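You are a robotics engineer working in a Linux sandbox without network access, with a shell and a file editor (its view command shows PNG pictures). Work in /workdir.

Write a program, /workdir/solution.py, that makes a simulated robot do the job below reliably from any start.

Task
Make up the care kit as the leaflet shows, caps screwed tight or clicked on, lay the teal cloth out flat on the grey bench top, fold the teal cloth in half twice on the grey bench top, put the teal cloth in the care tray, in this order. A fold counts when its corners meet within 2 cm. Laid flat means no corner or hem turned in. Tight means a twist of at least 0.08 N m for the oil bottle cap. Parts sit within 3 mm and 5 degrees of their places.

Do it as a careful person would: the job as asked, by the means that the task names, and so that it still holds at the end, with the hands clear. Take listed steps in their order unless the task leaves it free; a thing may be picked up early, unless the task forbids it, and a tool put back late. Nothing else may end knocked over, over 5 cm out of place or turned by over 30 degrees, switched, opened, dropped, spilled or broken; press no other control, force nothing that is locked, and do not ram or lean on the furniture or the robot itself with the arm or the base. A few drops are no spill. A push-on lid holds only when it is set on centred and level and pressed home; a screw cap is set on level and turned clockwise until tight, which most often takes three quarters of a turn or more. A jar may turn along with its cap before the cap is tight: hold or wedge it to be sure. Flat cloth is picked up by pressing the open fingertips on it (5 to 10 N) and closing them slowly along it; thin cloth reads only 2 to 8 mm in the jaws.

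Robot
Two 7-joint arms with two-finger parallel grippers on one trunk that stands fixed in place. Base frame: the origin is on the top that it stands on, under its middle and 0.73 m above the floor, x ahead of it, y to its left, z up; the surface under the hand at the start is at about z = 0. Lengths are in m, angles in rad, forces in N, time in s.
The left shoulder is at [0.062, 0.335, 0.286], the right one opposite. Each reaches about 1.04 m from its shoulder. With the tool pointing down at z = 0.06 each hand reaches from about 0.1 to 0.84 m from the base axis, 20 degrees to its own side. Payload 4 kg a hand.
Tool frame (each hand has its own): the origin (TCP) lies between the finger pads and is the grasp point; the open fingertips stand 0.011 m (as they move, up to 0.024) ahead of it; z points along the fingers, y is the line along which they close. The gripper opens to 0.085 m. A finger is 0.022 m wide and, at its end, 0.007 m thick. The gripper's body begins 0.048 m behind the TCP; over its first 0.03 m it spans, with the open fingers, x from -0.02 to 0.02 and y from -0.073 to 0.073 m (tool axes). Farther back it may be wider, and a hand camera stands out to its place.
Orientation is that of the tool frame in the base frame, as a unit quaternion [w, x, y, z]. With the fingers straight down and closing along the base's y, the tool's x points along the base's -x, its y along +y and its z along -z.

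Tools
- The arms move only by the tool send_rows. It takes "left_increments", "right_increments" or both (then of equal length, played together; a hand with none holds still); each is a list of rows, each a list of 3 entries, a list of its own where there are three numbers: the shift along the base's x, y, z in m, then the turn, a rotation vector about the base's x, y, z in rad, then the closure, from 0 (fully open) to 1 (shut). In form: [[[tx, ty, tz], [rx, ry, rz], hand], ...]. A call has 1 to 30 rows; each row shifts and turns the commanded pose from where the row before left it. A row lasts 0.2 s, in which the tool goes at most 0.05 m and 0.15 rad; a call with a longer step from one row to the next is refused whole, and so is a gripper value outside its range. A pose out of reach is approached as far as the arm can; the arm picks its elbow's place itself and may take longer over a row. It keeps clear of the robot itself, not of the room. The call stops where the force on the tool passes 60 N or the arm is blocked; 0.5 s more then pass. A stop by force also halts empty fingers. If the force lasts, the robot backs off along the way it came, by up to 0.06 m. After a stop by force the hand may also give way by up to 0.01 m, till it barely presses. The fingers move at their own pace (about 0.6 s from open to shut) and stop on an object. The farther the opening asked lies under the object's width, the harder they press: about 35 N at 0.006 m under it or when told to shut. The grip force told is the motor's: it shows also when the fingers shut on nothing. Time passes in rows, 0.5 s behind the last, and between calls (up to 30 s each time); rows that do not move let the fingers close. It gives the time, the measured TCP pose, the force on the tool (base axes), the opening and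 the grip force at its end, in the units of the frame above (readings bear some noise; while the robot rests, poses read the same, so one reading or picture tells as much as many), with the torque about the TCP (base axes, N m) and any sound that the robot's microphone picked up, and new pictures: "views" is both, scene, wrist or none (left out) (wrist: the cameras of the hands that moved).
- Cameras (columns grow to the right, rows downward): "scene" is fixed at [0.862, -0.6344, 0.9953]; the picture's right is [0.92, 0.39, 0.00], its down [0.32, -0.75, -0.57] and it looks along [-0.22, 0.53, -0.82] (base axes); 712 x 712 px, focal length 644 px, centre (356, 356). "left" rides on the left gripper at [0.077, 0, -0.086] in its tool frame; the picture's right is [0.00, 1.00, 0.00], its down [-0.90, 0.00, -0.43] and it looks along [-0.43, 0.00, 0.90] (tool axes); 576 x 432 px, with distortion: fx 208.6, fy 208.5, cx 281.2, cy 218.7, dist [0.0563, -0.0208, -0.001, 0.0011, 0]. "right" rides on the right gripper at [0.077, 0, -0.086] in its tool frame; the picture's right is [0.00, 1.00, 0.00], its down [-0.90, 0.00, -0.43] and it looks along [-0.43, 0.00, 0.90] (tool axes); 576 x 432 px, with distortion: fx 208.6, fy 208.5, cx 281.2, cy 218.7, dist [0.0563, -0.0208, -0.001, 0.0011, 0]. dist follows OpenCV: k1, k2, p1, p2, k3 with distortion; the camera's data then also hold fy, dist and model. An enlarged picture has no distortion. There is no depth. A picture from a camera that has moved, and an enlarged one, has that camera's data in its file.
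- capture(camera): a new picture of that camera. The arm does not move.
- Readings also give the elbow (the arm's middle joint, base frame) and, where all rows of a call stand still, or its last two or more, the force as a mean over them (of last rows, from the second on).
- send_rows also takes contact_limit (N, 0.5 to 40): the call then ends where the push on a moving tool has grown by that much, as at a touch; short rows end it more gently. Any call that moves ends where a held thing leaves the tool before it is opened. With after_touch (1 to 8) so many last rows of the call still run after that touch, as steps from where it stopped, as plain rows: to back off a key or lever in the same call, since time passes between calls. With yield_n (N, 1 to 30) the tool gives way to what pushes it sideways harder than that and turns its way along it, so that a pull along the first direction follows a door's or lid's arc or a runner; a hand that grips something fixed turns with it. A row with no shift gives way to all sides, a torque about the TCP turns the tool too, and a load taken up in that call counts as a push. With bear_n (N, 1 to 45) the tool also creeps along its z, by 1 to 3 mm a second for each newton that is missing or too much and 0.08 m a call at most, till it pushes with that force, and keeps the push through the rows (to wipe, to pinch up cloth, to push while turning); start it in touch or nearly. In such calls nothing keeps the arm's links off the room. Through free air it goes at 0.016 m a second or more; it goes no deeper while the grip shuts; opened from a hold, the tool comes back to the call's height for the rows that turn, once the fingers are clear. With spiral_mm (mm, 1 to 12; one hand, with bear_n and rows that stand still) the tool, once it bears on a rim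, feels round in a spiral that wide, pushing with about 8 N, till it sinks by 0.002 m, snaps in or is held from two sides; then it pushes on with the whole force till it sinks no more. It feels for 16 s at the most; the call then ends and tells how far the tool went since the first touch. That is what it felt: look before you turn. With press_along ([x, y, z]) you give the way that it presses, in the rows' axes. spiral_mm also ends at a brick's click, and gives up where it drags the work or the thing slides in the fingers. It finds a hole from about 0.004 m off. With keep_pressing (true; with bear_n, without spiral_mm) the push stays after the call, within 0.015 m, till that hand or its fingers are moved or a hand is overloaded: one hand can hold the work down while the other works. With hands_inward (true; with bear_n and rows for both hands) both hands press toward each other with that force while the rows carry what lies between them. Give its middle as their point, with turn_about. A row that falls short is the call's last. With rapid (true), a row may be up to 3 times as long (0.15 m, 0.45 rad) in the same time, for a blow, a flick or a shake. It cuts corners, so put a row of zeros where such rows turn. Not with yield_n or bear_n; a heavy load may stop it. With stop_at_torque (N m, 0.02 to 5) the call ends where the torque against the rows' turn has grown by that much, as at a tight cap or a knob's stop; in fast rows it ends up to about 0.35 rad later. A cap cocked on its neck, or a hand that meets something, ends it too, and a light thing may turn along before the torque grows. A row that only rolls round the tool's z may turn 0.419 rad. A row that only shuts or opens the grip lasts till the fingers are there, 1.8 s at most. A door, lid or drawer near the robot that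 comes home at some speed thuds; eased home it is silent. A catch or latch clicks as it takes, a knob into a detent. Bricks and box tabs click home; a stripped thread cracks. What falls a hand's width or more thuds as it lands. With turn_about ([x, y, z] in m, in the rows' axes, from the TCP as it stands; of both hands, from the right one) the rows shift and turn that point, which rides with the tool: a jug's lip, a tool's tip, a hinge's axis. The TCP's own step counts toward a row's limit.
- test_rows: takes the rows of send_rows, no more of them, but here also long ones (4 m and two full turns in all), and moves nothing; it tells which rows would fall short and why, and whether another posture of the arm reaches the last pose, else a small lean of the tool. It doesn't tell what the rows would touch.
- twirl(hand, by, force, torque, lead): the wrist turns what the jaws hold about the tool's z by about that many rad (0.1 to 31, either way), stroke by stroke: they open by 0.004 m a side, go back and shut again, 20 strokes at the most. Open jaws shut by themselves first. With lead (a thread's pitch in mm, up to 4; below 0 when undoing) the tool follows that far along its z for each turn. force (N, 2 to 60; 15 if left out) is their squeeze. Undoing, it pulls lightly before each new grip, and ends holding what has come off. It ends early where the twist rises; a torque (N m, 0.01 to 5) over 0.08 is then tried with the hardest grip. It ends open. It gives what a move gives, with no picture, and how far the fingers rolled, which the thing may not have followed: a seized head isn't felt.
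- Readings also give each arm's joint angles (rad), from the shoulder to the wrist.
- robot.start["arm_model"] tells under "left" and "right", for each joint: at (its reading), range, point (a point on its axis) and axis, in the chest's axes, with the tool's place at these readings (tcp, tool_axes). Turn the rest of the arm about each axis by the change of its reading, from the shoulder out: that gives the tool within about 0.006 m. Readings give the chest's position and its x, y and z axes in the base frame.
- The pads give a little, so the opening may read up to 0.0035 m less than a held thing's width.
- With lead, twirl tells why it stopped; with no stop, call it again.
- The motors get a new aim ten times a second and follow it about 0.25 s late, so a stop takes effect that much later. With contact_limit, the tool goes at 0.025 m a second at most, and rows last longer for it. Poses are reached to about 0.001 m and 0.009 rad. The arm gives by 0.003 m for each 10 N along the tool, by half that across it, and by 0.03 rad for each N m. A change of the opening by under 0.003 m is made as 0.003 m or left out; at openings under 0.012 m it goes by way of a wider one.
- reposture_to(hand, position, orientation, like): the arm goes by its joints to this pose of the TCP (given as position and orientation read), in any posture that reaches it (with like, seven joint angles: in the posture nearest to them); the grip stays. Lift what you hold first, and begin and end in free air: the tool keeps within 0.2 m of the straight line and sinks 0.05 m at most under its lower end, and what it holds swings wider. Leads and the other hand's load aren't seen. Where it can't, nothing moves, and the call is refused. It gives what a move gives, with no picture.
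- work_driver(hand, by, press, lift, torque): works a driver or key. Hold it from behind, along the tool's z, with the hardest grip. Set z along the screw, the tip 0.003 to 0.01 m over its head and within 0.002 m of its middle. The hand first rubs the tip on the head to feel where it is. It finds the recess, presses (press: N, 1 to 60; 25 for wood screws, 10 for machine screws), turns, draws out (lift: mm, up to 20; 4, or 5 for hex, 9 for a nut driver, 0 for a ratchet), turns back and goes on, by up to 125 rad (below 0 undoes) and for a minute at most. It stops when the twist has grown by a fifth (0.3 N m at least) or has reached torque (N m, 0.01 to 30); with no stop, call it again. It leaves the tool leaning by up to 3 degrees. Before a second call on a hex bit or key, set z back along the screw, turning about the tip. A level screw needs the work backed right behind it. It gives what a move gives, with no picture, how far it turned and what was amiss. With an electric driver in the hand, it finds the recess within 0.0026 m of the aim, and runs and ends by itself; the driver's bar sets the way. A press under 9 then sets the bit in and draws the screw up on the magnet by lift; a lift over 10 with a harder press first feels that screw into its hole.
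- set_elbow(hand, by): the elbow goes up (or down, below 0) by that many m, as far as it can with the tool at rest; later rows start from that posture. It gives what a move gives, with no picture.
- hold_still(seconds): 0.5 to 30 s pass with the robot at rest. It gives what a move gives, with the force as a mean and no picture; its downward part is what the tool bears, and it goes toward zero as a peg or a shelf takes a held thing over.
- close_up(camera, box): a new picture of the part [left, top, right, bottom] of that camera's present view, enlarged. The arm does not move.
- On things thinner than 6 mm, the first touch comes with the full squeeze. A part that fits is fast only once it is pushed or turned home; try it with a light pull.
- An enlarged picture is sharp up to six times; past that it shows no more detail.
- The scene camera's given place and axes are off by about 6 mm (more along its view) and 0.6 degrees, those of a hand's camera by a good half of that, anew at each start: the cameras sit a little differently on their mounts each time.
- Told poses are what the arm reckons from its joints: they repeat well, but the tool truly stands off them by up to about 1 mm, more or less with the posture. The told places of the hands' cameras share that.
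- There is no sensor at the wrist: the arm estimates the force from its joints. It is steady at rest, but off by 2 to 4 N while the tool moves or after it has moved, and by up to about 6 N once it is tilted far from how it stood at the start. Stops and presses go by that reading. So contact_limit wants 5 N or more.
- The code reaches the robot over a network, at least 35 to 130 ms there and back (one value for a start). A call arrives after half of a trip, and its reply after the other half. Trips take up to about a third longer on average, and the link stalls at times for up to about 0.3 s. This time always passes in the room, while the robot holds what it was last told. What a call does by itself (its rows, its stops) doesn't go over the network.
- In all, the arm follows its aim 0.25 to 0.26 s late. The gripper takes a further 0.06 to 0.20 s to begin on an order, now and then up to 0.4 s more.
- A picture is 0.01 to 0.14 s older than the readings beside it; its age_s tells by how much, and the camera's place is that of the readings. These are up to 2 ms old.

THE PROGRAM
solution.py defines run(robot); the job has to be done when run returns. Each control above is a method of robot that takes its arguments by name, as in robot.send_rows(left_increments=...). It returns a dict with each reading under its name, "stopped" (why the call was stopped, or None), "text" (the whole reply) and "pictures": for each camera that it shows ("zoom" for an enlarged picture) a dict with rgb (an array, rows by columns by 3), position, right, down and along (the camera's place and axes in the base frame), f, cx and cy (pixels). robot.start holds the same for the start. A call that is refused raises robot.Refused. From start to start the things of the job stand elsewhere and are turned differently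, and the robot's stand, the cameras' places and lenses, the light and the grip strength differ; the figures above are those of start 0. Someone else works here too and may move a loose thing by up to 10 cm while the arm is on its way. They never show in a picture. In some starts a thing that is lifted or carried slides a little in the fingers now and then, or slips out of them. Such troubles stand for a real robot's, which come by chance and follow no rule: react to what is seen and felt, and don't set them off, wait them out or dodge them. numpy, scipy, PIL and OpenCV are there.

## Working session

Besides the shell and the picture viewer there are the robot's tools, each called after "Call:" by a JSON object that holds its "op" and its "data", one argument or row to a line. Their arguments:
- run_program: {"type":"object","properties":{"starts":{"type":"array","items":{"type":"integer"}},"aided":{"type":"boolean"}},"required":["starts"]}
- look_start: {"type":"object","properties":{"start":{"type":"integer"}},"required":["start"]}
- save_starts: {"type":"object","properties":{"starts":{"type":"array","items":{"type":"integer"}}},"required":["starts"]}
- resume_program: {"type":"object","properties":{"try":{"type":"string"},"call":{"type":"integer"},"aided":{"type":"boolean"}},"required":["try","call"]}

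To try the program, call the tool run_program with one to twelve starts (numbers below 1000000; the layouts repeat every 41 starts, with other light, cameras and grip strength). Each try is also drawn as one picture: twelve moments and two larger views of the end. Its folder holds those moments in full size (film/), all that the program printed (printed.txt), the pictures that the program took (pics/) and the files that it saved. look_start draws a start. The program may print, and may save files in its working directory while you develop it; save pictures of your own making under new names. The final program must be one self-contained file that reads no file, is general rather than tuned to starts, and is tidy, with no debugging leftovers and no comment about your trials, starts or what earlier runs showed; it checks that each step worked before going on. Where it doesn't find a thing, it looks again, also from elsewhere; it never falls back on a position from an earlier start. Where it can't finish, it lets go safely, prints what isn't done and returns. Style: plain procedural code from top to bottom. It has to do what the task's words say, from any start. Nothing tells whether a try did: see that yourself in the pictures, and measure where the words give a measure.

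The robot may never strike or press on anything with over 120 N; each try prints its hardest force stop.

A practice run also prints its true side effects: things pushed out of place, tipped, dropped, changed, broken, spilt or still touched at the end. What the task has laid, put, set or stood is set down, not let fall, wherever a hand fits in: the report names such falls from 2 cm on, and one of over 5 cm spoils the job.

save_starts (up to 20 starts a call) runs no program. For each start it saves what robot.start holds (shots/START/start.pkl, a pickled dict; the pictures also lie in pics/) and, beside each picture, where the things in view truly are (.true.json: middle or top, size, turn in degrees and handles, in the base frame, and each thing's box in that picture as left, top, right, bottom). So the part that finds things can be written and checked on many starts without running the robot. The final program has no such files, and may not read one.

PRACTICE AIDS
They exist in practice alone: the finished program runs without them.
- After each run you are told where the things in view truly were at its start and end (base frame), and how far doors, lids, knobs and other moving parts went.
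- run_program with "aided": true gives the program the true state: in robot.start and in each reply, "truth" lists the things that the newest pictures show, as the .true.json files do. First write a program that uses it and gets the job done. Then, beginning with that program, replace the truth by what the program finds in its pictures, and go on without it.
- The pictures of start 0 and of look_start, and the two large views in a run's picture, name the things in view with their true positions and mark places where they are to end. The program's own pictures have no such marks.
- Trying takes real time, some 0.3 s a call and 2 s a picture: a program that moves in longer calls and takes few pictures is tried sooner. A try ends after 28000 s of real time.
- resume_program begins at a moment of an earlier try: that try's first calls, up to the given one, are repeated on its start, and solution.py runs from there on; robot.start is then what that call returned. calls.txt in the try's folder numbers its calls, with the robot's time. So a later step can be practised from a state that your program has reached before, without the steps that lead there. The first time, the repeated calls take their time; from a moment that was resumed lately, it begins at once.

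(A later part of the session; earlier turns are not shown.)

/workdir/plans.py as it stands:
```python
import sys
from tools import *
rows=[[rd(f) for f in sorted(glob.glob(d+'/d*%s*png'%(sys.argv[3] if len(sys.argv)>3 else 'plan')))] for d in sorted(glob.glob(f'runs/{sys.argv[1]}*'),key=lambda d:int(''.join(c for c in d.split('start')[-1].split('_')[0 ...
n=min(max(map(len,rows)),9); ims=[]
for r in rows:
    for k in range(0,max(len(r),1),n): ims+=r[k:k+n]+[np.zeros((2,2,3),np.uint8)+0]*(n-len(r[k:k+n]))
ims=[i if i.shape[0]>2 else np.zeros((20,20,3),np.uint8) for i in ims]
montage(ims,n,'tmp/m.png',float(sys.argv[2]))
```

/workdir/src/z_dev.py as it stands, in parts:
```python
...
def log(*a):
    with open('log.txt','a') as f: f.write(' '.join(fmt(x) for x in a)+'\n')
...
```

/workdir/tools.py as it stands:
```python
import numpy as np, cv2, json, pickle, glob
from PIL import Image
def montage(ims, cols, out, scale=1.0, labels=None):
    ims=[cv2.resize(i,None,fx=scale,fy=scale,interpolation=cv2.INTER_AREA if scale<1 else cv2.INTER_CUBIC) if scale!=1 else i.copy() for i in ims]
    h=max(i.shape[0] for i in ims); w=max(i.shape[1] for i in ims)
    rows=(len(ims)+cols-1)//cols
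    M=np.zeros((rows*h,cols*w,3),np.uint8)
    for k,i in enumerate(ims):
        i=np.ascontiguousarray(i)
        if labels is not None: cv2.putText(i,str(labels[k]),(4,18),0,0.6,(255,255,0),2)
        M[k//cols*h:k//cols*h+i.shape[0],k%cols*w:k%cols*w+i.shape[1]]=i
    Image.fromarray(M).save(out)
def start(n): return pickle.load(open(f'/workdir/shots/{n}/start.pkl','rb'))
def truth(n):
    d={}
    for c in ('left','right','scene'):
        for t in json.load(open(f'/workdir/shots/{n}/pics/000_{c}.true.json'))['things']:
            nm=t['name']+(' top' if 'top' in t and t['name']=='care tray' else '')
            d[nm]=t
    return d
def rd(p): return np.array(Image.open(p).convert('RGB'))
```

Call:
{"op": "run_program", "data": {
  "starts": [0,2,4,6,7,9,11,14],
  "aided": true
}}

```text
start 0: the program ran to its end; ended at 261 s after 91 calls; force stops 0; side effects: none; picture: runs/013_start0/film.png
truly, at the start (base frame, m): care tray middle [0.551, 0.288, 0.015], turned 82.0 degrees; beeswax tin middle [0.685, 0.477, 0.028], turned -174.0 degrees; wood soap bottle middle [0.551, 0.453, 0.054], turned 161.0 degrees; worktop oil bottle middle [0.49, 0.464, 0.061], turned 92.0 degrees; oil bottle cap middle [0.442, 0.526, 0.015], turned -42.0 degrees; soap bottle cap middle [0.55, 0.516, 0.018], turned 160.0 degrees; beeswax tin lid middle [0.62, 0.582, 0.012], turned 62.0 degrees; teal cloth middle [0.516, -0.014, 0.019], its own corners [[0.54, -0.124, 0.001], [0.534, -0.014, 0.001], [0.412, 0.083, 0.011], [0.575, -0.045, 0.001]], 24% lying open; grey bench top top [0.34, 0.113, 0.0], turned 90.0 degrees; care tray top [0.586, 0.284, 0.006], turned 82.0 degrees; worktop care leaflet middle [0.26, 0.112, 0.133], turned 90.0 degrees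; care goods board middle [0.573, 0.503, 0.004], turned 92.0 degrees; beige shorts middle [0.217, 0.555, 0.037], its own corners (two of the hem, then the upper outer ends) [[0.226, 0.606, 0.005], [0.107, 0.599, 0.005], [0.094, 0.49, 0.009], [0.244, 0.465, 0.007]], the middle of its top edge [0.139, 0.536, 0.005], 19% lying open; laser bracket middle [0.76, 0.723, 0.311], slid to -0.0 (shut 0.0, open 0.16); clothes tub middle [0.205, 0.561, 0.03], turned -180.0 degrees
truly, at the end (base frame, m): care tray middle [0.551, 0.288, 0.015], turned 82.0 degrees; beeswax tin middle [0.685, 0.477, 0.028], turned -174.0 degrees; wood soap bottle middle [0.551, 0.453, 0.054], turned 161.0 degrees; worktop oil bottle middle [0.49, 0.464, 0.061], turned 92.0 degrees; oil bottle cap middle [0.442, 0.526, 0.015], turned -42.0 degrees; soap bottle cap middle [0.55, 0.516, 0.018], turned 160.0 degrees; beeswax tin lid middle [0.62, 0.582, 0.012], turned 62.0 degrees; teal cloth middle [0.636, -0.11, 0.005], its own corners [[0.467, -0.152, 0.001], [0.682, -0.233, 0.004], [0.615, -0.047, 0.004], [0.638, -0.03, 0.009]], 59% lying open; grey bench top top [0.34, 0.113, 0.0], turned 90.0 degrees; care tray top [0.586, 0.284, 0.006], turned 82.0 degrees; worktop care leaflet middle [0.26, 0.112, 0.133], turned 90.0 degrees; care goods board middle [0.573, 0.503, 0.004], turned 92.0 degrees
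truly, parts that move: laser bracket slides from 0 (shut) to 160 (open) mm: -0 at the start, -0 to -0 on the way, -0 at the end

start 2: the program ran to its end; ended at 257 s after 92 calls; force stops 0; side effects: none; picture: runs/013_start2/film.png
truly, at the start (base frame, m): care tray middle [0.533, 0.308, 0.015], turned 91.0 degrees; beeswax tin middle [0.644, 0.468, 0.028], turned 90.0 degrees; wood soap bottle middle [0.56, 0.464, 0.054], turned 90.0 degrees; worktop oil bottle middle [0.492, 0.455, 0.061], turned 135.0 degrees; oil bottle cap middle [0.495, 0.531, 0.017], turned 126.0 degrees; soap bottle cap middle [0.502, 0.611, 0.01], turned 169.0 degrees; beeswax tin lid middle [0.623, 0.58, 0.012], turned 44.0 degrees; teal cloth middle [0.571, 0.004, 0.021], its own corners [[0.606, -0.1, 0.001], [0.588, -0.012, 0.002], [0.482, 0.105, 0.001], [0.61, -0.014, 0.035]], 19% lying open; grey bench top top [0.34, 0.112, 0.0], turned 90.0 degrees; care tray top [0.568, 0.308, 0.006], turned 91.0 degrees; worktop care leaflet middle [0.26, 0.112, 0.133], turned 90.0 degrees; care goods board middle [0.56, 0.5, 0.004], turned 90.0 degrees; beige shorts middle [0.217, 0.555, 0.037], its own corners (two of the hem, then the upper outer ends) [[0.227, 0.606, 0.005], [0.107, 0.599, 0.005], [0.095, 0.49, 0.009], [0.244, 0.465, 0.007]], the middle of its top edge [0.14, 0.536, 0.005], 19% lying open; laser bracket middle [0.76, 0.723, 0.311], slid to -0.0 (shut 0.0, open 0.16); clothes tub middle [0.205, 0.561, 0.03], turned 180.0 degrees
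truly, at the end (base frame, m): care tray middle [0.533, 0.308, 0.015], turned 91.0 degrees; beeswax tin middle [0.644, 0.468, 0.028], turned 90.0 degrees; wood soap bottle middle [0.56, 0.464, 0.054], turned 90.0 degrees; worktop oil bottle middle [0.492, 0.455, 0.061], turned 135.0 degrees; oil bottle cap middle [0.495, 0.531, 0.017], turned 126.0 degrees; soap bottle cap middle [0.502, 0.611, 0.01], turned 169.0 degrees; beeswax tin lid middle [0.623, 0.58, 0.012], turned 44.0 degrees; teal cloth middle [0.557, -0.197, 0.009], its own corners [[0.461, -0.183, 0.007], [0.606, -0.048, 0.004], [0.598, -0.108, 0.001], [0.523, -0.334, 0.026]], 38% lying open; grey bench top top [0.34, 0.112, 0.0], turned 90.0 degrees; care tray top [0.568, 0.308, 0.006], turned 91.0 degrees; worktop care leaflet middle [0.26, 0.112, 0.133], turned 90.0 degrees; care goods board middle [0.56, 0.5, 0.004], turned 90.0 degrees
truly, parts that move: laser bracket slides from 0 (shut) to 160 (open) mm: -0 at the start, -0 to -0 on the way, -0 at the end

start 4: the program ran to its end; ended at 222 s after 82 calls; force stops 0; side effects: none; picture: runs/013_start4/film.png
truly, at the start (base frame, m): care tray middle [0.547, 0.289, 0.015], turned 79.0 degrees; beeswax tin middle [0.676, 0.497, 0.028], turned 47.0 degrees; wood soap bottle middle [0.524, 0.48, 0.054], turned 148.0 degrees; worktop oil bottle middle [0.399, 0.486, 0.055], turned 165.0 degrees; oil bottle cap middle [0.444, 0.542, 0.017], turned 168.0 degrees; soap bottle cap middle [0.565, 0.589, 0.01], turned -107.0 degrees; beeswax tin lid middle [0.635, 0.621, 0.007], turned -82.0 degrees; teal cloth middle [0.454, 0.006, 0.018], its own corners [[0.498, -0.106, 0.006], [0.486, -0.003, 0.001], [0.355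, 0.081, 0.009], [0.433, -0.05, 0.038]], 25% lying open; grey bench top top [0.34, 0.112, 0.0], turned 90.0 degrees; care tray top [0.581, 0.283, 0.006], turned 79.0 degrees; worktop care leaflet middle [0.26, 0.112, 0.133], turned 90.0 degrees; care goods board middle [0.556, 0.498, 0.004], turned 90.0 degrees; beige shorts middle [0.217, 0.555, 0.037], its own corners (two of the hem, then the upper outer ends) [[0.226, 0.606, 0.005], [0.106, 0.599, 0.005], [0.093, 0.49, 0.009], [0.243, 0.465, 0.007]], the middle of its top edge [0.139, 0.537, 0.005], 19% lying open; clothes tub middle [0.205, 0.56, 0.03], turned 180.0 degrees; laser bracket middle [0.76, 0.723, 0.311], slid to -0.0 (shut 0.0, open 0.16)
truly, at the end (base frame, m): care tray middle [0.547, 0.289, 0.015], turned 79.0 degrees; beeswax tin middle [0.676, 0.497, 0.028], turned 47.0 degrees; wood soap bottle middle [0.524, 0.48, 0.054], turned 148.0 degrees; worktop oil bottle middle [0.399, 0.486, 0.055], turned 165.0 degrees; oil bottle cap middle [0.444, 0.542, 0.017], turned 168.0 degrees; soap bottle cap middle [0.565, 0.589, 0.01], turned -107.0 degrees; beeswax tin lid middle [0.635, 0.621, 0.007], turned -82.0 degrees; teal cloth middle [0.52, -0.148, 0.01], its own corners [[0.512, -0.216, 0.001], [0.54, -0.309, 0.001], [0.538, -0.086, 0.009], [0.489, -0.014, 0.019]], 37% lying open; grey bench top top [0.34, 0.112, 0.0], turned 90.0 degrees; care tray top [0.581, 0.283, 0.006], turned 79.0 degrees; worktop care leaflet middle [0.26, 0.112, 0.133], turned 90.0 degrees; care goods board middle [0.556, 0.498, 0.004], turned 90.0 degrees
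truly, parts that move: laser bracket slides from 0 (shut) to 160 (open) mm: -0 at the start, -0 to -0 on the way, -0 at the end; spares carton right bottom flap turns from 90 (shut) to 0 (open) degrees: -0 at the start, -0 to -0 on the way, -0 at the end; spares carton back bottom flap turns from 90 (shut) to 0 (open) degrees: 0 at the start, 0 to 0 on the way, 0 at the end; spares carton front bottom flap turns from 90 (shut) to 0 (open) degrees: 0 at the start, 0 to 0 on the way, 0 at the end; spares carton left bottom flap turns from 90 (shut) to 0 (open) degrees: 0 at the start, 0 to 0 on the way, 0 at the end; spares carton left wall turns from 90 (shut) to 0 (open) degrees: 2 at the start, 2 to 2 on the way, 2 at the end

start 6: the program ran to its end; ended at 210 s after 80 calls; force stops 0; side effects: none; picture: runs/013_start6/film.png
truly, at the start (base frame, m): care tray middle [0.565, 0.266, 0.015], turned 81.0 degrees; beeswax tin middle [0.698, 0.479, 0.026], turned 78.0 degrees; wood soap bottle middle [0.566, 0.442, 0.054], turned -159.0 degrees; worktop oil bottle middle [0.401, 0.467, 0.054], turned -12.0 degrees; oil bottle cap middle [0.466, 0.534, 0.017], turned 45.0 degrees; soap bottle cap middle [0.526, 0.544, 0.018], turned -31.0 degrees; beeswax tin lid middle [0.633, 0.587, 0.011], turned 16.0 degrees; teal cloth middle [0.567, 0.026, 0.016], its own corners [[0.6, -0.09, 0.003], [0.59, 0.004, 0.001], [0.478, 0.131, 0.001], [0.566, -0.004, 0.04]], 21% lying open; grey bench top top [0.34, 0.113, 0.0], turned 90.0 degrees; care tray top [0.6, 0.26, 0.006], turned 81.0 degrees; worktop care leaflet middle [0.26, 0.112, 0.133], turned 90.0 degrees; care goods board middle [0.56, 0.5, 0.004], turned 90.0 degrees; beige shorts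 middle [0.216, 0.555, 0.037], its own corners (two of the hem, then the upper outer ends) [[0.226, 0.606, 0.005], [0.106, 0.599, 0.005], [0.093, 0.49, 0.009], [0.243, 0.465, 0.007]], the middle of its top edge [0.138, 0.537, 0.005], 19% lying open; clothes tub middle [0.204, 0.561, 0.03], turned 180.0 degrees; laser bracket middle [0.76, 0.723, 0.311], slid to -0.0 (shut 0.0, open 0.16)
truly, at the end (base frame, m): care tray middle [0.565, 0.25, 0.015], turned 80.0 degrees; beeswax tin middle [0.698, 0.479, 0.026], turned 78.0 degrees; wood soap bottle middle [0.566, 0.442, 0.054], turned -159.0 degrees; worktop oil bottle middle [0.401, 0.467, 0.054], turned -12.0 degrees; oil bottle cap middle [0.466, 0.534, 0.017], turned 45.0 degrees; soap bottle cap middle [0.526, 0.544, 0.018], turned -31.0 degrees; beeswax tin lid middle [0.633, 0.587, 0.011], turned 16.0 degrees; teal cloth middle [0.655, -0.133, 0.005], its own corners [[0.659, -0.282, 0.031], [0.529, -0.104, 0.008], [0.709, 0.057, 0.001], [0.567, -0.14, 0.006]], 46% lying open; grey bench top top [0.34, 0.113, 0.0], turned 90.0 degrees; care tray top [0.6, 0.244, 0.006], turned 80.0 degrees; worktop care leaflet middle [0.26, 0.112, 0.133], turned 90.0 degrees; care goods board middle [0.56, 0.5, 0.004], turned 90.0 degrees
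truly, parts that move: laser bracket slides from 0 (shut) to 160 (open) mm: -0 at the start, -0 to -0 on the way, -0 at the end

start 7: the program ran to its end; ended at 255 s after 91 calls; force stops 0; side effects: none; picture: runs/013_start7/film.png
truly, at the start (base frame, m): care tray middle [0.522, 0.293, 0.015], turned 90.0 degrees; beeswax tin middle [0.696, 0.457, 0.026], turned -31.0 degrees; wood soap bottle middle [0.56, 0.464, 0.054], turned 90.0 degrees; worktop oil bottle middle [0.476, 0.464, 0.061], turned 90.0 degrees; oil bottle cap middle [0.476, 0.538, 0.017], turned 90.0 degrees; soap bottle cap middle [0.536, 0.602, 0.01], turned 90.0 degrees; beeswax tin lid middle [0.624, 0.617, 0.007], turned 33.0 degrees; teal cloth middle [0.499, 0.015, 0.018], its own corners [[0.541, -0.095, 0.001], [0.521, 0.005, 0.002], [0.387, 0.109, 0.001], [0.567, 0.026, 0.01]], 23% lying open; grey bench top top [0.34, 0.113, 0.0], turned 90.0 degrees; care tray top [0.557, 0.293, 0.006], turned 90.0 degrees; worktop care leaflet middle [0.26, 0.112, 0.133], turned 90.0 degrees; care goods board middle [0.56, 0.5, 0.004], turned 90.0 degrees; laser bracket middle [0.76, 0.723, 0.311], slid to -0.0 (shut 0.0, open 0.16); beige shorts middle [0.217, 0.555, 0.037], its own corners (two of the hem, then the upper outer ends) [[0.226, 0.606, 0.005], [0.107, 0.599, 0.005], [0.094, 0.49, 0.009], [0.244, 0.465, 0.007]], the middle of its top edge [0.139, 0.536, 0.005], 19% lying open; clothes tub middle [0.205, 0.561, 0.03], turned -180.0 degrees; blue quick clamp release tab middle [0.507, 0.941, 0.163], slid to -0.0 (shut 0.0, open 0.004)
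truly, at the end (base frame, m): care tray middle [0.522, 0.293, 0.015], turned 90.0 degrees; beeswax tin middle [0.696, 0.457, 0.026], turned -31.0 degrees; wood soap bottle middle [0.56, 0.464, 0.054], turned 90.0 degrees; worktop oil bottle middle [0.476, 0.464, 0.061], turned 90.0 degrees; oil bottle cap middle [0.476, 0.538, 0.017], turned 90.0 degrees; soap bottle cap middle [0.536, 0.602, 0.01], turned 90.0 degrees; beeswax tin lid middle [0.624, 0.617, 0.007], turned 33.0 degrees; teal cloth middle [0.536, -0.131, 0.01], its own corners [[0.498, -0.287, 0.002], [0.542, -0.023, 0.001], [0.559, 0.018, 0.001], [0.552, -0.235, 0.011]], 29% lying open; grey bench top top [0.34, 0.113, 0.0], turned 90.0 degrees; care tray top [0.557, 0.293, 0.006], turned 90.0 degrees; worktop care leaflet middle [0.26, 0.112, 0.133], turned 90.0 degrees; care goods board middle [0.56, 0.5, 0.004], turned 90.0 degrees
truly, parts that move: laser bracket slides from 0 (shut) to 160 (open) mm: -0 at the start, -0 to -0 on the way, -0 at the end; blue quick clamp release tab slides from 0 (shut) to 4 (open) mm: -0 at the start, -0 to -0 on the way, -0 at the end

start 9: the program ran to its end; ended at 244 s after 91 calls; force stops 0; side effects: none; picture: runs/013_start9/film.png
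truly, at the start (base frame, m): care tray middle [0.555, 0.289, 0.015], turned 91.0 degrees; beeswax tin middle [0.591, 0.459, 0.028], turned 144.0 degrees; wood soap bottle middle [0.654, 0.535, 0.054], turned -179.0 degrees; worktop oil bottle middle [0.4, 0.446, 0.055], turned 111.0 degrees; oil bottle cap middle [0.515, 0.481, 0.017], turned -146.0 degrees; soap bottle cap middle [0.56, 0.538, 0.018], turned 90.0 degrees; beeswax tin lid middle [0.575, 0.616, 0.007], turned -131.0 degrees; teal cloth middle [0.511, 0.011, 0.019], its own corners [[0.533, -0.102, 0.001], [0.51, 0.001, 0.001], [0.423, 0.113, 0.001], [0.561, -0.009, 0.024]], 21% lying open; grey bench top top [0.34, 0.113, 0.0], turned 90.0 degrees; care tray top [0.59, 0.29, 0.006], turned 91.0 degrees; worktop care leaflet middle [0.26, 0.112, 0.133], turned 90.0 degrees; beige shorts middle [0.217, 0.555, 0.037], its own corners (two of the hem, then the upper outer ends) [[0.226, 0.606, 0.005], [0.106, 0.599, 0.005], [0.093, 0.49, 0.009], [0.243, 0.465, 0.007]], the middle of its top edge [0.138, 0.537, 0.005], 19% lying open; care goods board middle [0.56, 0.5, 0.004], turned 90.0 degrees; clothes tub middle [0.204, 0.561, 0.03], turned 180.0 degrees; laser bracket middle [0.76, 0.723, 0.311], slid to -0.0 (shut 0.0, open 0.16)
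truly, at the end (base frame, m): care tray middle [0.555, 0.289, 0.015], turned 91.0 degrees; beeswax tin middle [0.591, 0.459, 0.028], turned 144.0 degrees; wood soap bottle middle [0.654, 0.535, 0.054], turned -179.0 degrees; worktop oil bottle middle [0.4, 0.446, 0.055], turned 111.0 degrees; oil bottle cap middle [0.515, 0.481, 0.017], turned -146.0 degrees; soap bottle cap middle [0.56, 0.538, 0.018], turned 90.0 degrees; beeswax tin lid middle [0.575, 0.616, 0.007], turned -131.0 degrees; teal cloth middle [0.532, -0.217, 0.011], its own corners [[0.45, -0.179, 0.006], [0.568, -0.315, 0.004], [0.571, -0.079, 0.001], [0.544, -0.113, 0.001]], 32% lying open; grey bench top top [0.34, 0.113, 0.0], turned 90.0 degrees; care tray top [0.59, 0.29, 0.006], turned 91.0 degrees; worktop care leaflet middle [0.26, 0.112, 0.133], turned 90.0 degrees; care goods board middle [0.56, 0.5, 0.004], turned 90.0 degrees
truly, parts that move: laser bracket slides from 0 (shut) to 160 (open) mm: -0 at the start, -0 to -0 on the way, -0 at the end

start 11: the program ran to its end; ended at 251 s after 96 calls; force stops 0; side effects: none; picture: runs/013_start11/film.png
truly, at the start (base frame, m): care tray middle [0.52, 0.302, 0.015], turned 89.0 degrees; beeswax tin middle [0.644, 0.468, 0.028], turned 90.0 degrees; wood soap bottle middle [0.527, 0.443, 0.054], turned 24.0 degrees; worktop oil bottle middle [0.466, 0.451, 0.061], turned -93.0 degrees; oil bottle cap middle [0.454, 0.559, 0.017], turned 8.0 degrees; soap bottle cap middle [0.549, 0.511, 0.018], turned 104.0 degrees; beeswax tin lid middle [0.527, 0.619, 0.007], turned -61.0 degrees; teal cloth middle [0.523, -0.009, 0.018], its own corners [[0.571, -0.115, 0.001], [0.532, -0.025, 0.003], [0.434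, 0.071, 0.001], [0.485, -0.03, 0.001]], 22% lying open; grey bench top top [0.34, 0.112, 0.0], turned 90.0 degrees; care tray top [0.555, 0.301, 0.006], turned 89.0 degrees; worktop care leaflet middle [0.26, 0.112, 0.133], turned 90.0 degrees; care goods board middle [0.56, 0.5, 0.004], turned 90.0 degrees; beige shorts middle [0.217, 0.555, 0.037], its own corners (two of the hem, then the upper outer ends) [[0.227, 0.606, 0.005], [0.107, 0.599, 0.005], [0.095, 0.49, 0.009], [0.244, 0.465, 0.007]], the middle of its top edge [0.14, 0.536, 0.005], 19% lying open; laser bracket middle [0.76, 0.723, 0.311], slid to -0.0 (shut 0.0, open 0.16); clothes tub middle [0.205, 0.561, 0.03], turned 180.0 degrees; blue quick clamp middle [0.495, 0.934, 0.163], turned 90.0 degrees
truly, at the end (base frame, m): care tray middle [0.52, 0.302, 0.015], turned 89.0 degrees; beeswax tin middle [0.644, 0.468, 0.028], turned 90.0 degrees; wood soap bottle middle [0.527, 0.443, 0.054], turned 24.0 degrees; worktop oil bottle middle [0.466, 0.451, 0.061], turned -93.0 degrees; oil bottle cap middle [0.454, 0.559, 0.017], turned 8.0 degrees; soap bottle cap middle [0.549, 0.511, 0.018], turned 104.0 degrees; beeswax tin lid middle [0.527, 0.619, 0.007], turned -61.0 degrees; teal cloth middle [0.657, -0.072, 0.008], its own corners [[0.668, 0.07, 0.007], [0.657, -0.025, 0.004], [0.696, -0.266, 0.021], [0.557, -0.047, 0.006]], 40% lying open; grey bench top top [0.34, 0.112, 0.0], turned 90.0 degrees; care tray top [0.555, 0.301, 0.006], turned 89.0 degrees; worktop care leaflet middle [0.26, 0.112, 0.133], turned 90.0 degrees; care goods board middle [0.56, 0.5, 0.004], turned 90.0 degrees
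truly, parts that move: laser bracket slides from 0 (shut) to 160 (open) mm: -0 at the start, -0 to -0 on the way, -0 at the end; spares carton front bottom flap turns from 90 (shut) to 0 (open) degrees: 0 at the start, 0 to 0 on the way, 0 at the end

start 14: the program ran to its end; ended at 236 s after 90 calls; force stops 1, the hardest at 60 N; side effects: none; picture: runs/013_start14/film.png
truly, at the start (base frame, m): care tray middle [0.543, 0.292, 0.015], turned 92.0 degrees; beeswax tin middle [0.683, 0.454, 0.028], turned -80.0 degrees; wood soap bottle middle [0.56, 0.464, 0.054], turned 90.0 degrees; worktop oil bottle middle [0.476, 0.464, 0.061], turned 90.0 degrees; oil bottle cap middle [0.483, 0.576, 0.013], turned 5.0 degrees; soap bottle cap middle [0.612, 0.542, 0.018], turned -115.0 degrees; beeswax tin lid middle [0.62, 0.62, 0.007], turned -136.0 degrees; teal cloth middle [0.583, 0.059, 0.02], its own corners [[0.635, -0.045, 0.002], [0.607, 0.063, 0.004], [0.471, 0.118, 0.001], [0.634, 0.059, 0.049]], 19% lying open; grey bench top top [0.34, 0.113, 0.0], turned 90.0 degrees; care tray top [0.578, 0.293, 0.006], turned 92.0 degrees; worktop care leaflet middle [0.26, 0.112, 0.133], turned 90.0 degrees; care goods board middle [0.56, 0.5, 0.004], turned 90.0 degrees; beige shorts middle [0.217, 0.555, 0.037], its own corners (two of the hem, then the upper outer ends) [[0.226, 0.606, 0.005], [0.107, 0.599, 0.005], [0.094, 0.49, 0.009], [0.244, 0.465, 0.007]], the middle of its top edge [0.139, 0.536, 0.005], 19% lying open; clothes tub middle [0.205, 0.561, 0.03], turned -180.0 degrees; laser bracket middle [0.76, 0.723, 0.311], slid to -0.0 (shut 0.0, open 0.16)
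truly, at the end (base frame, m): care tray middle [0.543, 0.292, 0.015], turned 92.0 degrees; beeswax tin middle [0.683, 0.454, 0.028], turned -80.0 degrees; wood soap bottle middle [0.56, 0.464, 0.054], turned 90.0 degrees; worktop oil bottle middle [0.476, 0.464, 0.061], turned 90.0 degrees; oil bottle cap middle [0.483, 0.576, 0.013], turned 5.0 degrees; soap bottle cap middle [0.612, 0.542, 0.018], turned -115.0 degrees; beeswax tin lid middle [0.62, 0.62, 0.007], turned -136.0 degrees; teal cloth middle [0.643, -0.069, 0.005], its own corners [[0.672, -0.002, 0.002], [0.502, -0.071, 0.015], [0.677, -0.263, 0.023], [0.574, -0.058, 0.008]], 50% lying open; grey bench top top [0.34, 0.113, 0.0], turned 90.0 degrees; care tray top [0.578, 0.293, 0.006], turned 92.0 degrees; care goods board middle [0.56, 0.5, 0.004], turned 90.0 degrees; worktop care leaflet middle [0.26, 0.112, 0.133], turned 90.0 degrees
truly, parts that move: laser bracket slides from 0 (shut) to 160 (open) mm: -0 at the start, -0 to -0 on the way, -0 at the end
```

```bash
cd /workdir; python3 plans.py 013 0.4; for f in runs/013*/log.txt; do echo "== $f"; grep "OFF\|stop\|^GAPS\|^SPAN" $f | grep -v "changed by as much" | sed -e 's/^GAPS/G/' -e 's/^SPAN \([^ ]* [^ ]*\).*/S \1;/' -e 's/^  mv \(t=[0-9.]*\).*stopped/\n \1 STOP/' -e 's/^  mv \(t=[0-9.]*\).*/\1 OFF;/' | cut -c1-110 | tr '\n' ' '; echo; done
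```

```text
== runs/013_start0/log.txt
G (0.0022 0.0) G (0.0025 0.0029) S 0.2716 1.0; G (0.0025 0.0022) S 0.1989 -1.0; G (0.0022 0.0022) S 0.203 1.0; G (0.0022 0.0022) S 0.2131 -1.0; G (0.0022 0.0011)   t=166.1 STOP in row 3 (right hand): the held thing left the tool; the commanded pose is now the measured one G (0.0079) G (0.0022 0.0029) t=225.1 OFF; G (0.0043 0.0025) S 0.2399 1.0; 
== runs/013_start11/log.txt
G (0.0025 0.0025) S 0.2532 1.0; G (0.0081 0.002) S 0.2445 -1.0; G (0.0076) t=97.3 OFF; G (0.0081 0.0028)   t=100.4 STOP in row 1 (left hand): the held thing left the tool; the commanded pose is now the measured one S 0.2641 1.0; G (0.0025 0.0073) S 0.3432 1.0; G (0.002 0.0025) S 0.1756 -1.0; G (0.0045) G (0.0076 0.0104) S 0.2396 1.0; G (0.0087 0.0031) S 0.2788 1.0; 
== runs/013_start14/log.txt
G (0.0032 0.0036) S 0.1895 1.0; G (0.0024 0.0044) t=56.4 OFF; G (0.0072)   t=81.4 STOP in row 4 (right hand): the held thing left the tool; the commanded pose is now the measured one G (0.0096 0.0044) t=100.0 OFF; stopped in row 1 (left hand): the force on the tool passed its limit at 60 N (the readings are from after the  t=101.2 OFF; S 0.272 1.0; t=104.0 OFF; t=107.4 OFF; t=109.2 OFF; t=111.2 OFF; t=113.6 OFF; t=120.0 OFF; t=128.3 OFF; G (0.0024 0.002) t=131.0 OFF; t=132.4 OFF; S 0.2133 -1.0; t=135.5 OFF; t=138.8 OFF; t=140.6 OFF; t=142.0 OFF; t=146.0 OFF; t=150.3 OFF; t=153.5 OFF; G (0.002 0.0056) t=156.7 OFF; t=158.3 OFF; t=159.4 OFF; S 0.1797 -1.0; t=162.2 OFF; t=165.6 OFF; t=167.4 OFF; t=169.3 OFF; t=174.2 OFF; t=179.4 OFF; t=180.9 OFF; t=184.7 OFF; t=187.4 OFF; t=195.6 OFF; G (0.002) t=197.5 OFF; t=202.5 OFF; t=204.8 OFF; t=206.6 OFF; t=209.1 OFF; t=214.0 OFF; t=218.1 OFF; G (0.0092 0.0016) t=220.2 OFF; t=221.9 OFF; S 0.2613 1.0; t=224.9 OFF; t=228.2 OFF; t=230.1 OFF;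 t=231.3 OFF; t=235.0 OFF; t=236.0 OFF; 
== runs/013_start2/log.txt
G (0.0032 0.0023) S 0.2648 1.0; G (0.0027 0.0021) S 0.2089 -1.0; G (0.0021 0.0) t=86.8 OFF; G (0.0017 0.0021) S 0.2182 -1.0; G (0.0021 0.0017) S 0.2386 1.0; G (0.0023) G (0.0021 0.0023) S 0.1991 -1.0; G (0.0023 0.0021) t=226.9 OFF; G (0.0071) 
== runs/013_start4/log.txt
G (0.0029) G (0.0041 0.0043) S 0.3001 1.0; G (0.0067 0.0061) S 0.2106 -1.0; t=92.2 OFF; G (0.0023 0.0017)   t=110.6 STOP in row 3 (right hand): the held thing left the tool; the commanded pose is now the measured one G (0.0023) G (0.0032 0.0023) S 0.2409 1.0; G (0.0032 0.0072) t=191.2 OFF; G (0.002) 
== runs/013_start6/log.txt
t=9.6 OFF; t=11.6 OFF; G (0.0024 0.0019) S 0.2684 1.0; G (0.0024 0.0024) S 0.2072 -1.0; t=80.3 OFF; G (0.004) G (0.0019 0.004) S 0.2444 1.0; G (0.0024 0.0024) t=151.9 OFF; G (0.0084) G (0.0067 0.0032) S 0.3207 1.0; 
== runs/013_start7/log.txt
G (0.0031 0.0019) S 0.2493 1.0; G (0.0019 0.0019) S 0.1949 -1.0; G (0.0 0.0019) G (0.0025 0.0019) S 0.1962 -1.0; G (0.0012 0.0019) S 0.2141 1.0; G (0.0019 0.0015) S 0.2046 -1.0; G (0.0 0.0019) G (0.0025 0.0015) S 0.2009 -1.0; G (0.0015 0.0019) t=241.9 OFF; 
== runs/013_start9/log.txt
G (0.0024 0.0024) S 0.2382 1.0; G (0.0029 0.0019) S 0.177 -1.0; t=72.2 OFF; G (0.0019 0.0019) S 0.214 -1.0; G (0.0013 0.0008) S 0.231 1.0;   t=127.2 STOP in row 9 (left hand): the held thing left the tool; the commanded pose is now the measured one G (0.0024) t=174.9 OFF; G (0.004 0.0045) S 0.1852 1.0; G (0.0032 0.0035) S 0.186 1.0; G (0.0035) 
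```

View /workdir/tmp/m.png

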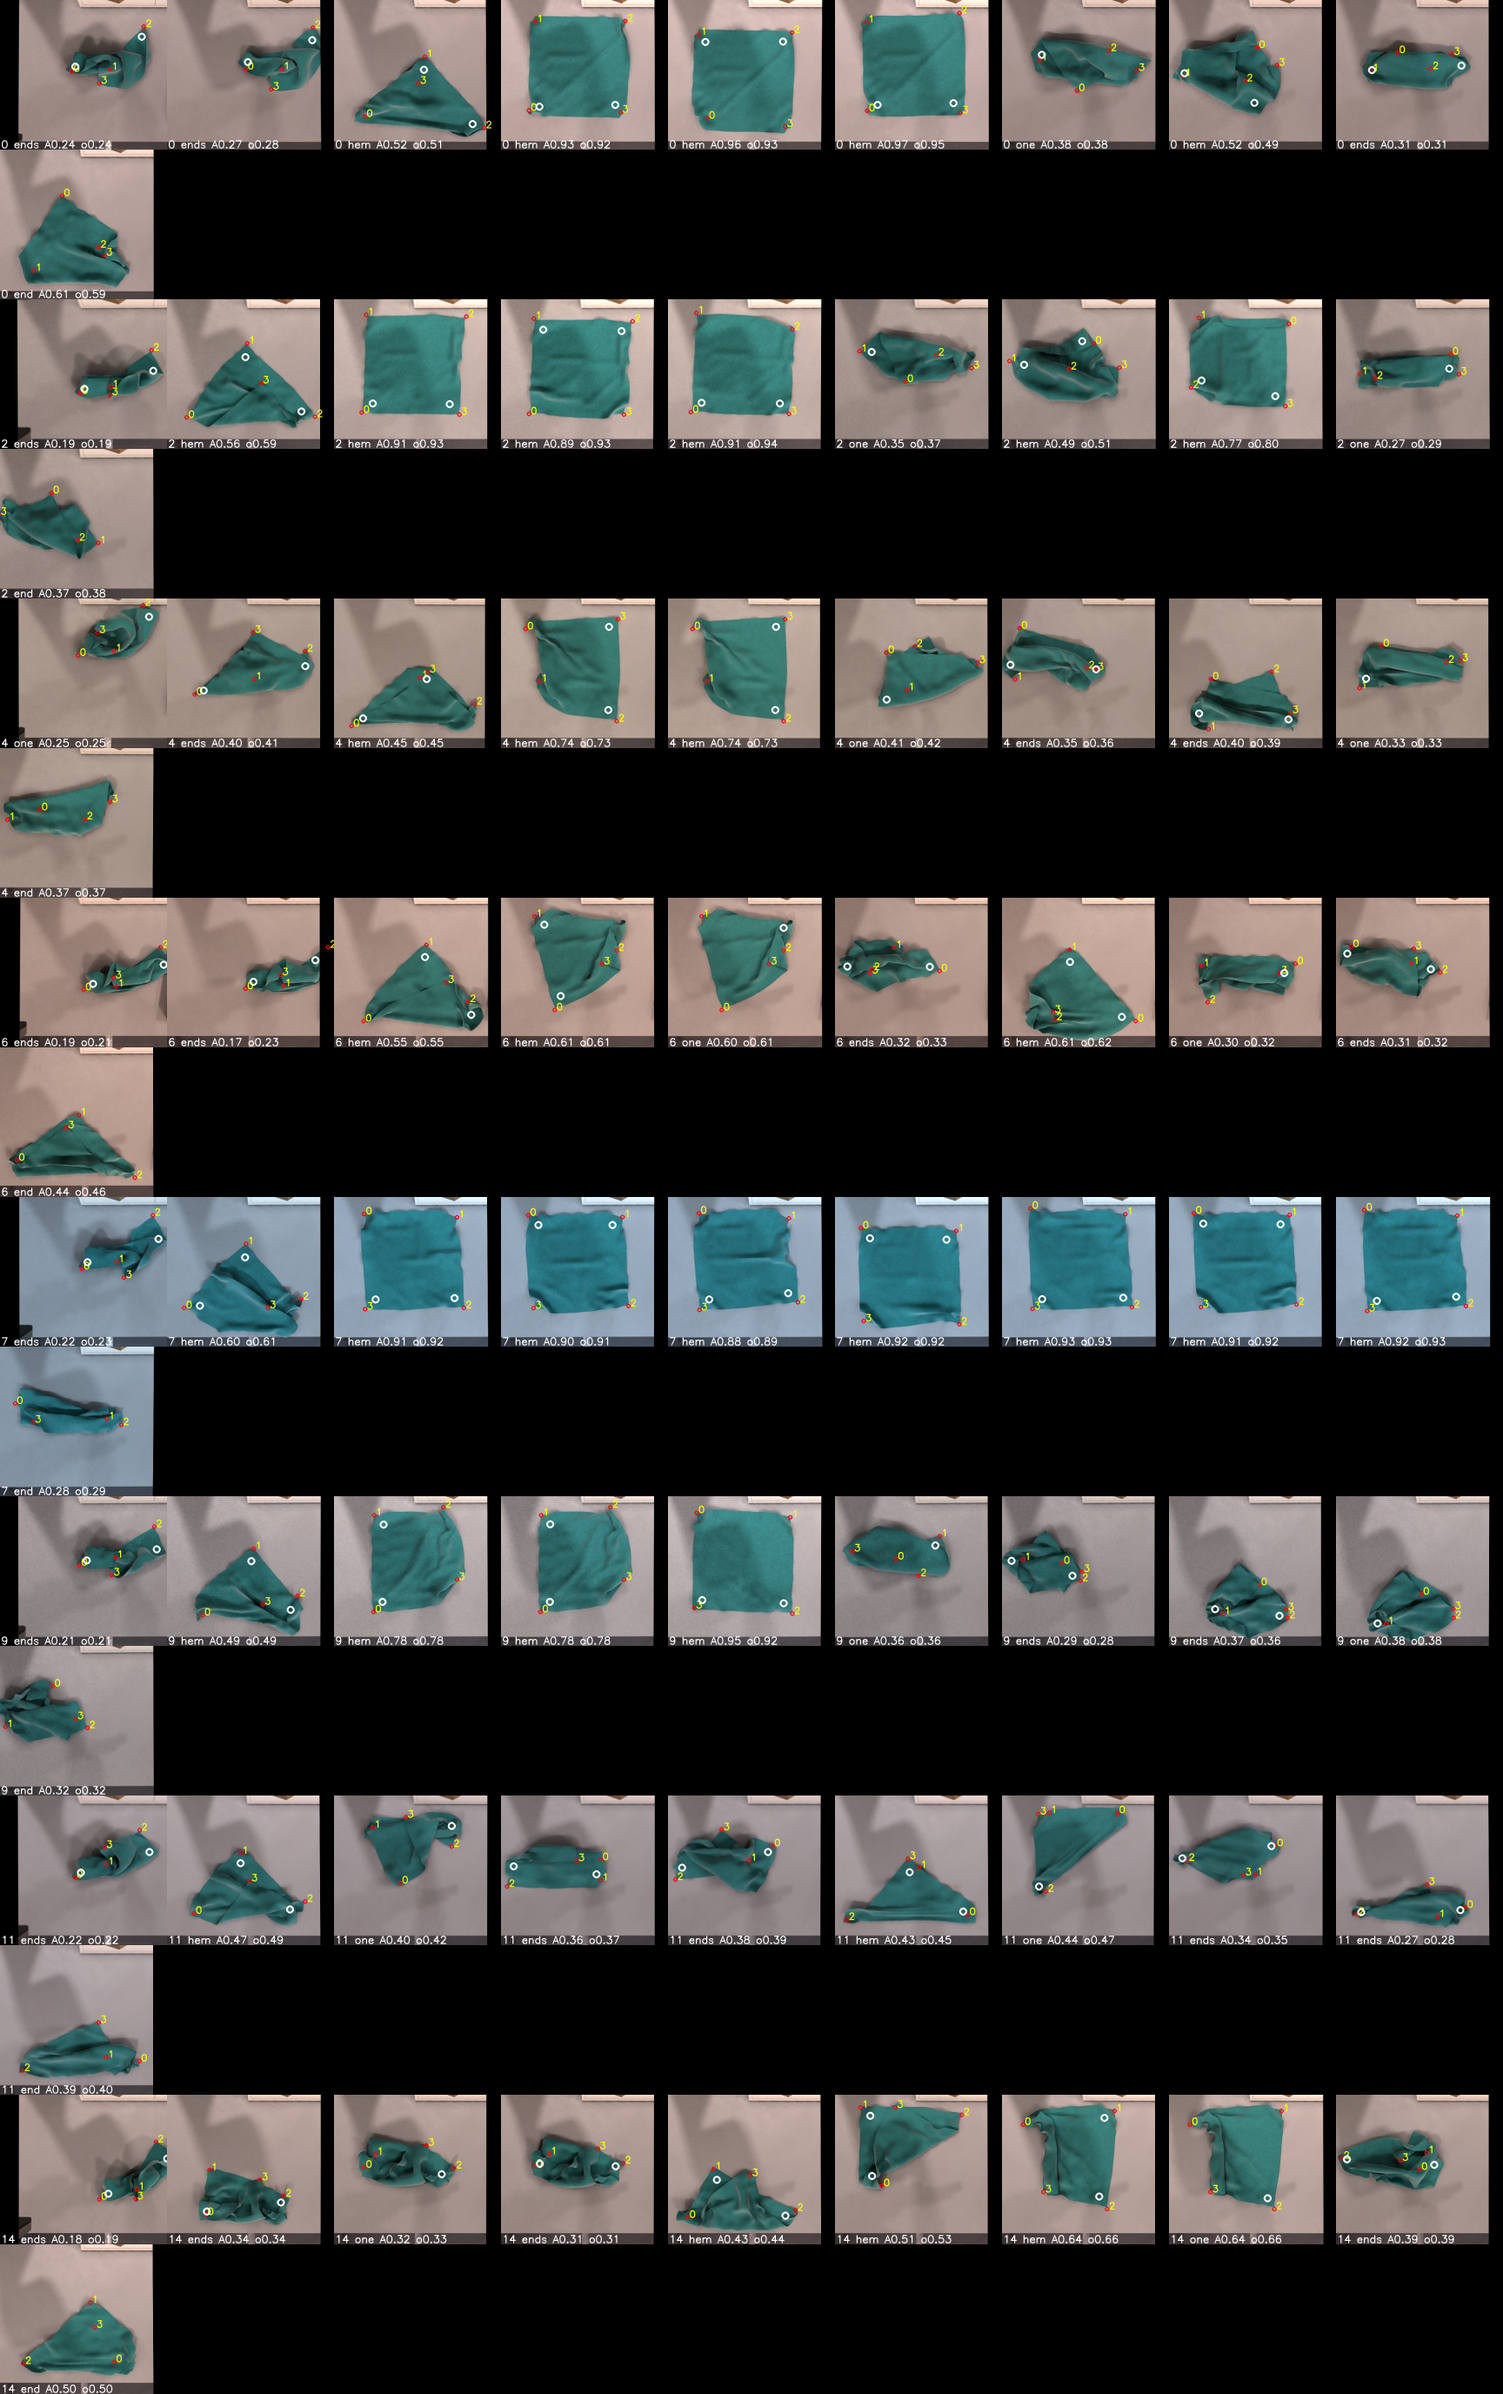

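```bash
cd /workdir
python3 - <<'E'
import glob,re
for s in (0,2,4,6,7,9,11,14):
    L=open(f'/workdir/runs/013_start{s}/log.txt').read().split('\n'); n=0
    for i,l in enumerate(L):
        if ('OFF' in l and 'changed by' not in l and 'left the tool' not in l) and n<(4 if s==14 else 9):
            n+=1; print(s,re.sub(r'w=\d+|gap ','',l)[:330])
E
grep FLAT runs/013_start{0,2,7}/log.txt | awk '$2>0.85' | cut -c1-150; grep TRUTH runs/013_start7/log.txt | sed -n 3,9p; tail -3 runs/013_start14/printed.txt
```

```text
0   mv t=225.1  (l 9 [0.5431, -0.0045, 0.3263] e [-1.9, 1.4, -7.7] 0.0022 F [-0.2, -1.2, -0.5] q7 0.154 OFF) (r 9 [0.5427, -0.2162, 0.3289] e [-2.3, -2.1, -5.1] 0.0025 F [-2.7, 0.9, -0.6] q7 0.62 )
2   mv t=86.8  (l 6 [0.6377, 0.0025, 0.1408] e [-3.1, 1.6, -9.2] 0.046 F [0.3, 1.0, -1.1] q7 0.271 OFF) (r 6 [0.6338, -0.2197, 0.1443] e [-1.7, 0.0, -5.7] 0.0464 F [-0.2, -0.4, -0.2] q7 -2.149 )
2   mv t=226.9  (l 7 [0.5424, -0.004, 0.3267] e [-2.6, 2.4, -7.3] 0.0023 F [1.0, -2.2, -2.1] q7 -0.038 OFF) (r 7 [0.5435, -0.2156, 0.33] e [-1.5, -2.0, -4.0] 0.0021 F [-0.2, 2.2, -0.3] q7 0.543 )
4   mv t=92.2  (l 20 [0.4297, 0.0285, 0.1642] e [13.7, 48.0, 139.8] 0.0461 F [-1.2, 1.3, 0.0] q7 -1.253 OFF) (r 20 [0.6395, -0.034, 0.1631] e [-16.2, -12.1, 138.7] 0.0461 F [-0.9, -0.4, -1.8] q7 -1.045 OFF)
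4   mv t=191.2  (l 10 [0.5447, 0.0178, 0.3272] e [-0.3, 4.0, -6.8] 0.0032 F [0.8, -3.0, -0.6] q7 -0.473 ) (r 10 [0.542, -0.2361, 0.3259] e [-3.0, -2.3, -8.1] 0.002 F [-3.2, 6.2, -2.9] q7 -0.358 OFF)
6   mv t=9.6  (l 11 [0.5289, 0.1415, 0.043] e [1.3, 0.7, 18.6] 0.0512 F [-9.8, 7.6, 34.3] q7 -0.298 OFF) (r 11 [0.5817, -0.0617, 0.0255] e [-0.5, 0.3, 1.1] 0.0464 F [0.9, 2.0, 1.1] q7 0.349 )
6   mv t=11.6  (l 6 [0.5279, 0.1399, 0.1314] e [-1.0, -1.6, -18.6] 0.046 F [1.4, 0.4, -1.4] q7 -0.26 OFF) (r 6 [0.5807, -0.0616, 0.1508] e [-1.0, 0.1, 0.8] 0.046 F [0.9, 1.0, -0.7] q7 0.3 )
6   mv t=80.3  (l 15 [0.4296, -0.1087, 0.1734] e [17.2, 96.5, 149.0] 0.0464 F [-0.5, 2.6, -2.3] q7 -0.311 OFF) (r 15 [0.601, -0.1524, 0.1732] e [-16.7, 6.3, 148.8] 0.0464 F [2.6, -0.6, -0.5] q7 0.843 OFF)
6   mv t=151.9  (l 10 [0.5434, -0.0035, 0.3254] e [-1.6, 2.7, -8.6] 0.0019 F [-0.2, -1.9, -1.2] q7 -1.211 OFF) (r 10 [0.5418, -0.2154, 0.3297] e [-3.2, -1.6, -4.3] 0.0024 F [1.4, 3.1, -0.6] q7 -0.841 )
7   mv t=241.9  (l 8 [0.5432, 0.0033, 0.3259] e [-1.8, 3.8, -8.1] 0.0015 F [0.5, -1.6, 1.1] q7 0.182 OFF) (r 8 [0.5445, -0.2213, 0.3286] e [-0.5, -1.8, -5.4] 0.0019 F [0.5, 1.4, 1.4] q7 -2.035 )
9   mv t=72.2  (l 15 [0.427, -0.1237, 0.1634] e [10.8, 64.1, 139.0] 0.0461 F [1.0, 1.4, 0.5] q7 -0.291 OFF) (r 15 [0.6286, -0.1853, 0.1536] e [-9.8, 4.7, 129.2] 0.0464 F [-0.1, 2.6, 2.4] q7 0.742 OFF)
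9   mv t=174.9  (l 9 [0.5644, -0.131, 0.0267] e [1.4, -3.1, 2.3] 0.004 F [0.0, -2.0, 5.9] q7 -0.335 ) (r 9 [0.5221, -0.3033, 0.0334] e [1.9, -0.5, 9.0] 0.0045 F [0.9, 3.0, 7.5] q7 0.204 OFF)
11   mv t=97.3  (l 9 [0.5601, -0.0634, 0.0257] e [-1.4, -8.2, 1.3] 0.0081 F [-0.2, -7.4, 6.9] q7 -0.368 OFF) (r 9 [0.5401, -0.2867, 0.025] e [1.3, 6.9, 0.6] 0.0028 F [2.2, 7.4, 6.9] q7 0.08 )
14   mv t=56.4  (l 10 [0.543, -0.0059, 0.3247] e [-2.0, 1.9, -9.3] 0.0016 F [1.1, 0.6, 0.6] q7 -0.81 OFF) (r 10 [0.5437, -0.2155, 0.3272] e [-1.3, -3.3, -6.8] 0.004 F [0.2, -1.4, -0.1] q7 -2.358 )
14   mv t=100.0  (l 2 [0.5422, 0.028, 0.3292] e [-0.8, -52.4, 0.9] 0.0028 F [-0.7, -1.7, -1.6] q7 -0.925 OFF) (r 2 [0.5446, -0.2495, 0.3309] e [1.3, 49.7, 0.6] 0.0032 F [-0.2, 1.1, -0.4] q7 0.307 OFF) stops so far: 1, the hardest at 60 N
14   mv t=101.2  (l 2 [0.5424, 0.0313, 0.3287] e [0.2, -48.2, -0.5] 0.0032 F [-0.3, -4.4, 0.1] q7 -0.92 OFF) (r 2 [0.5438, -0.2531, 0.3307] e [-0.8, 47.9, -0.2] 0.0032 F [-0.5, 3.1, -0.6] q7 0.314 OFF) stops so far: 1, the hardest at 60 N
14   mv t=132.4  (l 2 [0.5429, 0.0029, 0.3263] e [-0.9, -77.4, -0.5] 0.0024 F [0.3, -6.2, -0.4] q7 -1.218 OFF) (r 2 [0.5394, -0.2225, 0.3298] e [-1.3, 76.8, 0.3] 0.002 F [0.0, 4.2, -0.8] q7 -0.86 OFF) stops so far: 1, the hardest at 60 N
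runs/013_start0/log.txt:FLAT 0.9313 [0.2594, 0.2798, 0.2769, 0.2626] [0.3847, 0.3776] 0.0162
runs/013_start0/log.txt:FLAT 0.9582 [0.2676, 0.2794, 0.255, 0.2723] [0.3755, 0.3843] 0.0265
runs/013_start0/log.txt:FLAT 0.9731 [0.2818, 0.2697, 0.2791, 0.2706] [0.3893, 0.3895] 0.0149
runs/013_start2/log.txt:FLAT 0.9101 [0.2799, 0.2734, 0.2736, 0.2737] [0.3969, 0.3811] 0.0109
runs/013_start2/log.txt:FLAT 0.8947 [0.2761, 0.2682, 0.2657, 0.2617] [0.3894, 0.368] 0.015
runs/013_start2/log.txt:FLAT 0.9093 [0.2727, 0.2765, 0.2746, 0.2485] [0.376, 0.3818] 0.0176
runs/013_start7/log.txt:FLAT 0.9053 [0.2557, 0.2607, 0.2689, 0.2784] [0.3856, 0.366] 0.0217
runs/013_start7/log.txt:FLAT 0.9049 [0.2519, 0.2659, 0.2639, 0.2677] [0.382, 0.3596] 0.0189
runs/013_start7/log.txt:FLAT 0.8827 [0.2382, 0.2547, 0.2722, 0.2783] [0.3758, 0.3607] 0.0269
runs/013_start7/log.txt:FLAT 0.9157 [0.2653, 0.2715, 0.2642, 0.2696] [0.3914, 0.3653] 0.0204
runs/013_start7/log.txt:FLAT 0.9258 [0.2641, 0.2707, 0.2835, 0.2823] [0.4017, 0.3757] 0.0111
runs/013_start7/log.txt:FLAT 0.912 [0.2525, 0.2728, 0.267, 0.2697] [0.3887, 0.3619] 0.0203
runs/013_start7/log.txt:FLAT 0.9228 [0.2563, 0.2628, 0.2838, 0.2794] [0.3934, 0.3709] 0.0158
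TRUTH 7 hem A0.91 ((0.383 -0.244 0.003) (0.393 0.023 0.001) (0.653 0.043 0.001) (0.657 -0.241 0.001)) 0.92 0.019
TRUTH 7 hem A0.90 ((0.387 -0.252 0.004) (0.392 0.019 0.001) (0.648 0.036 0.001) (0.654 -0.237 0.001)) 0.91 0.017
TRUTH 7 hem A0.88 ((0.381 -0.242 0.003) (0.396 0.017 0.001) (0.637 0.043 0.001) (0.659 -0.24 0.002)) 0.89 0.025
TRUTH 7 hem A0.92 ((0.425 -0.256 0.007) (0.432 0.018 0.001) (0.701 0.027 0.005) (0.692 -0.248 0.001)) 0.92 0.018
TRUTH 7 hem A0.93 ((0.368 -0.249 0.004) (0.384 0.024 0.001) (0.651 0.043 0.002) (0.656 -0.243 0.003)) 0.93 0.019
TRUTH 7 hem A0.91 ((0.381 -0.259 0.005) (0.386 0.016 0.001) (0.643 0.036 0.001) (0.651 -0.239 0.001)) 0.92 0.018
TRUTH 7 hem A0.92 ((0.373 -0.249 0.003) (0.388 0.018 0.001) (0.648 0.043 0.001) (0.662 -0.241 0.003)) 0.93 0.02
```

```bash
cd /workdir; grep -n snap runs/013_start7/log.txt | tr '\n' ' '; python3 - <<'E'
from tools import *
ims=[rd('runs/013_start7/v%03d.png'%k) for k in (5,10,12)]+[rd('runs/013_start0/v%03d.png'%k) for k in (6,8,10)]
montage([cv2.resize(i,(576,435)) for i in ims],3,'tmp/m.png',0.9)
E
```

```text
3:  snap 1 right 13:  snap 2 scene 18:  snap 3 right 28:  snap 4 scene 33:  snap 5 right 42:  snap 6 right 53:  snap 7 scene 58:  snap 8 right 68:  snap 9 scene 73:  snap 10 right 83:  snap 11 scene 88:  snap 12 right 97:  snap 13 right 107:  snap 14 scene 112:  snap 15 right 122:  snap 16 right 125:  snap 17 right 
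```

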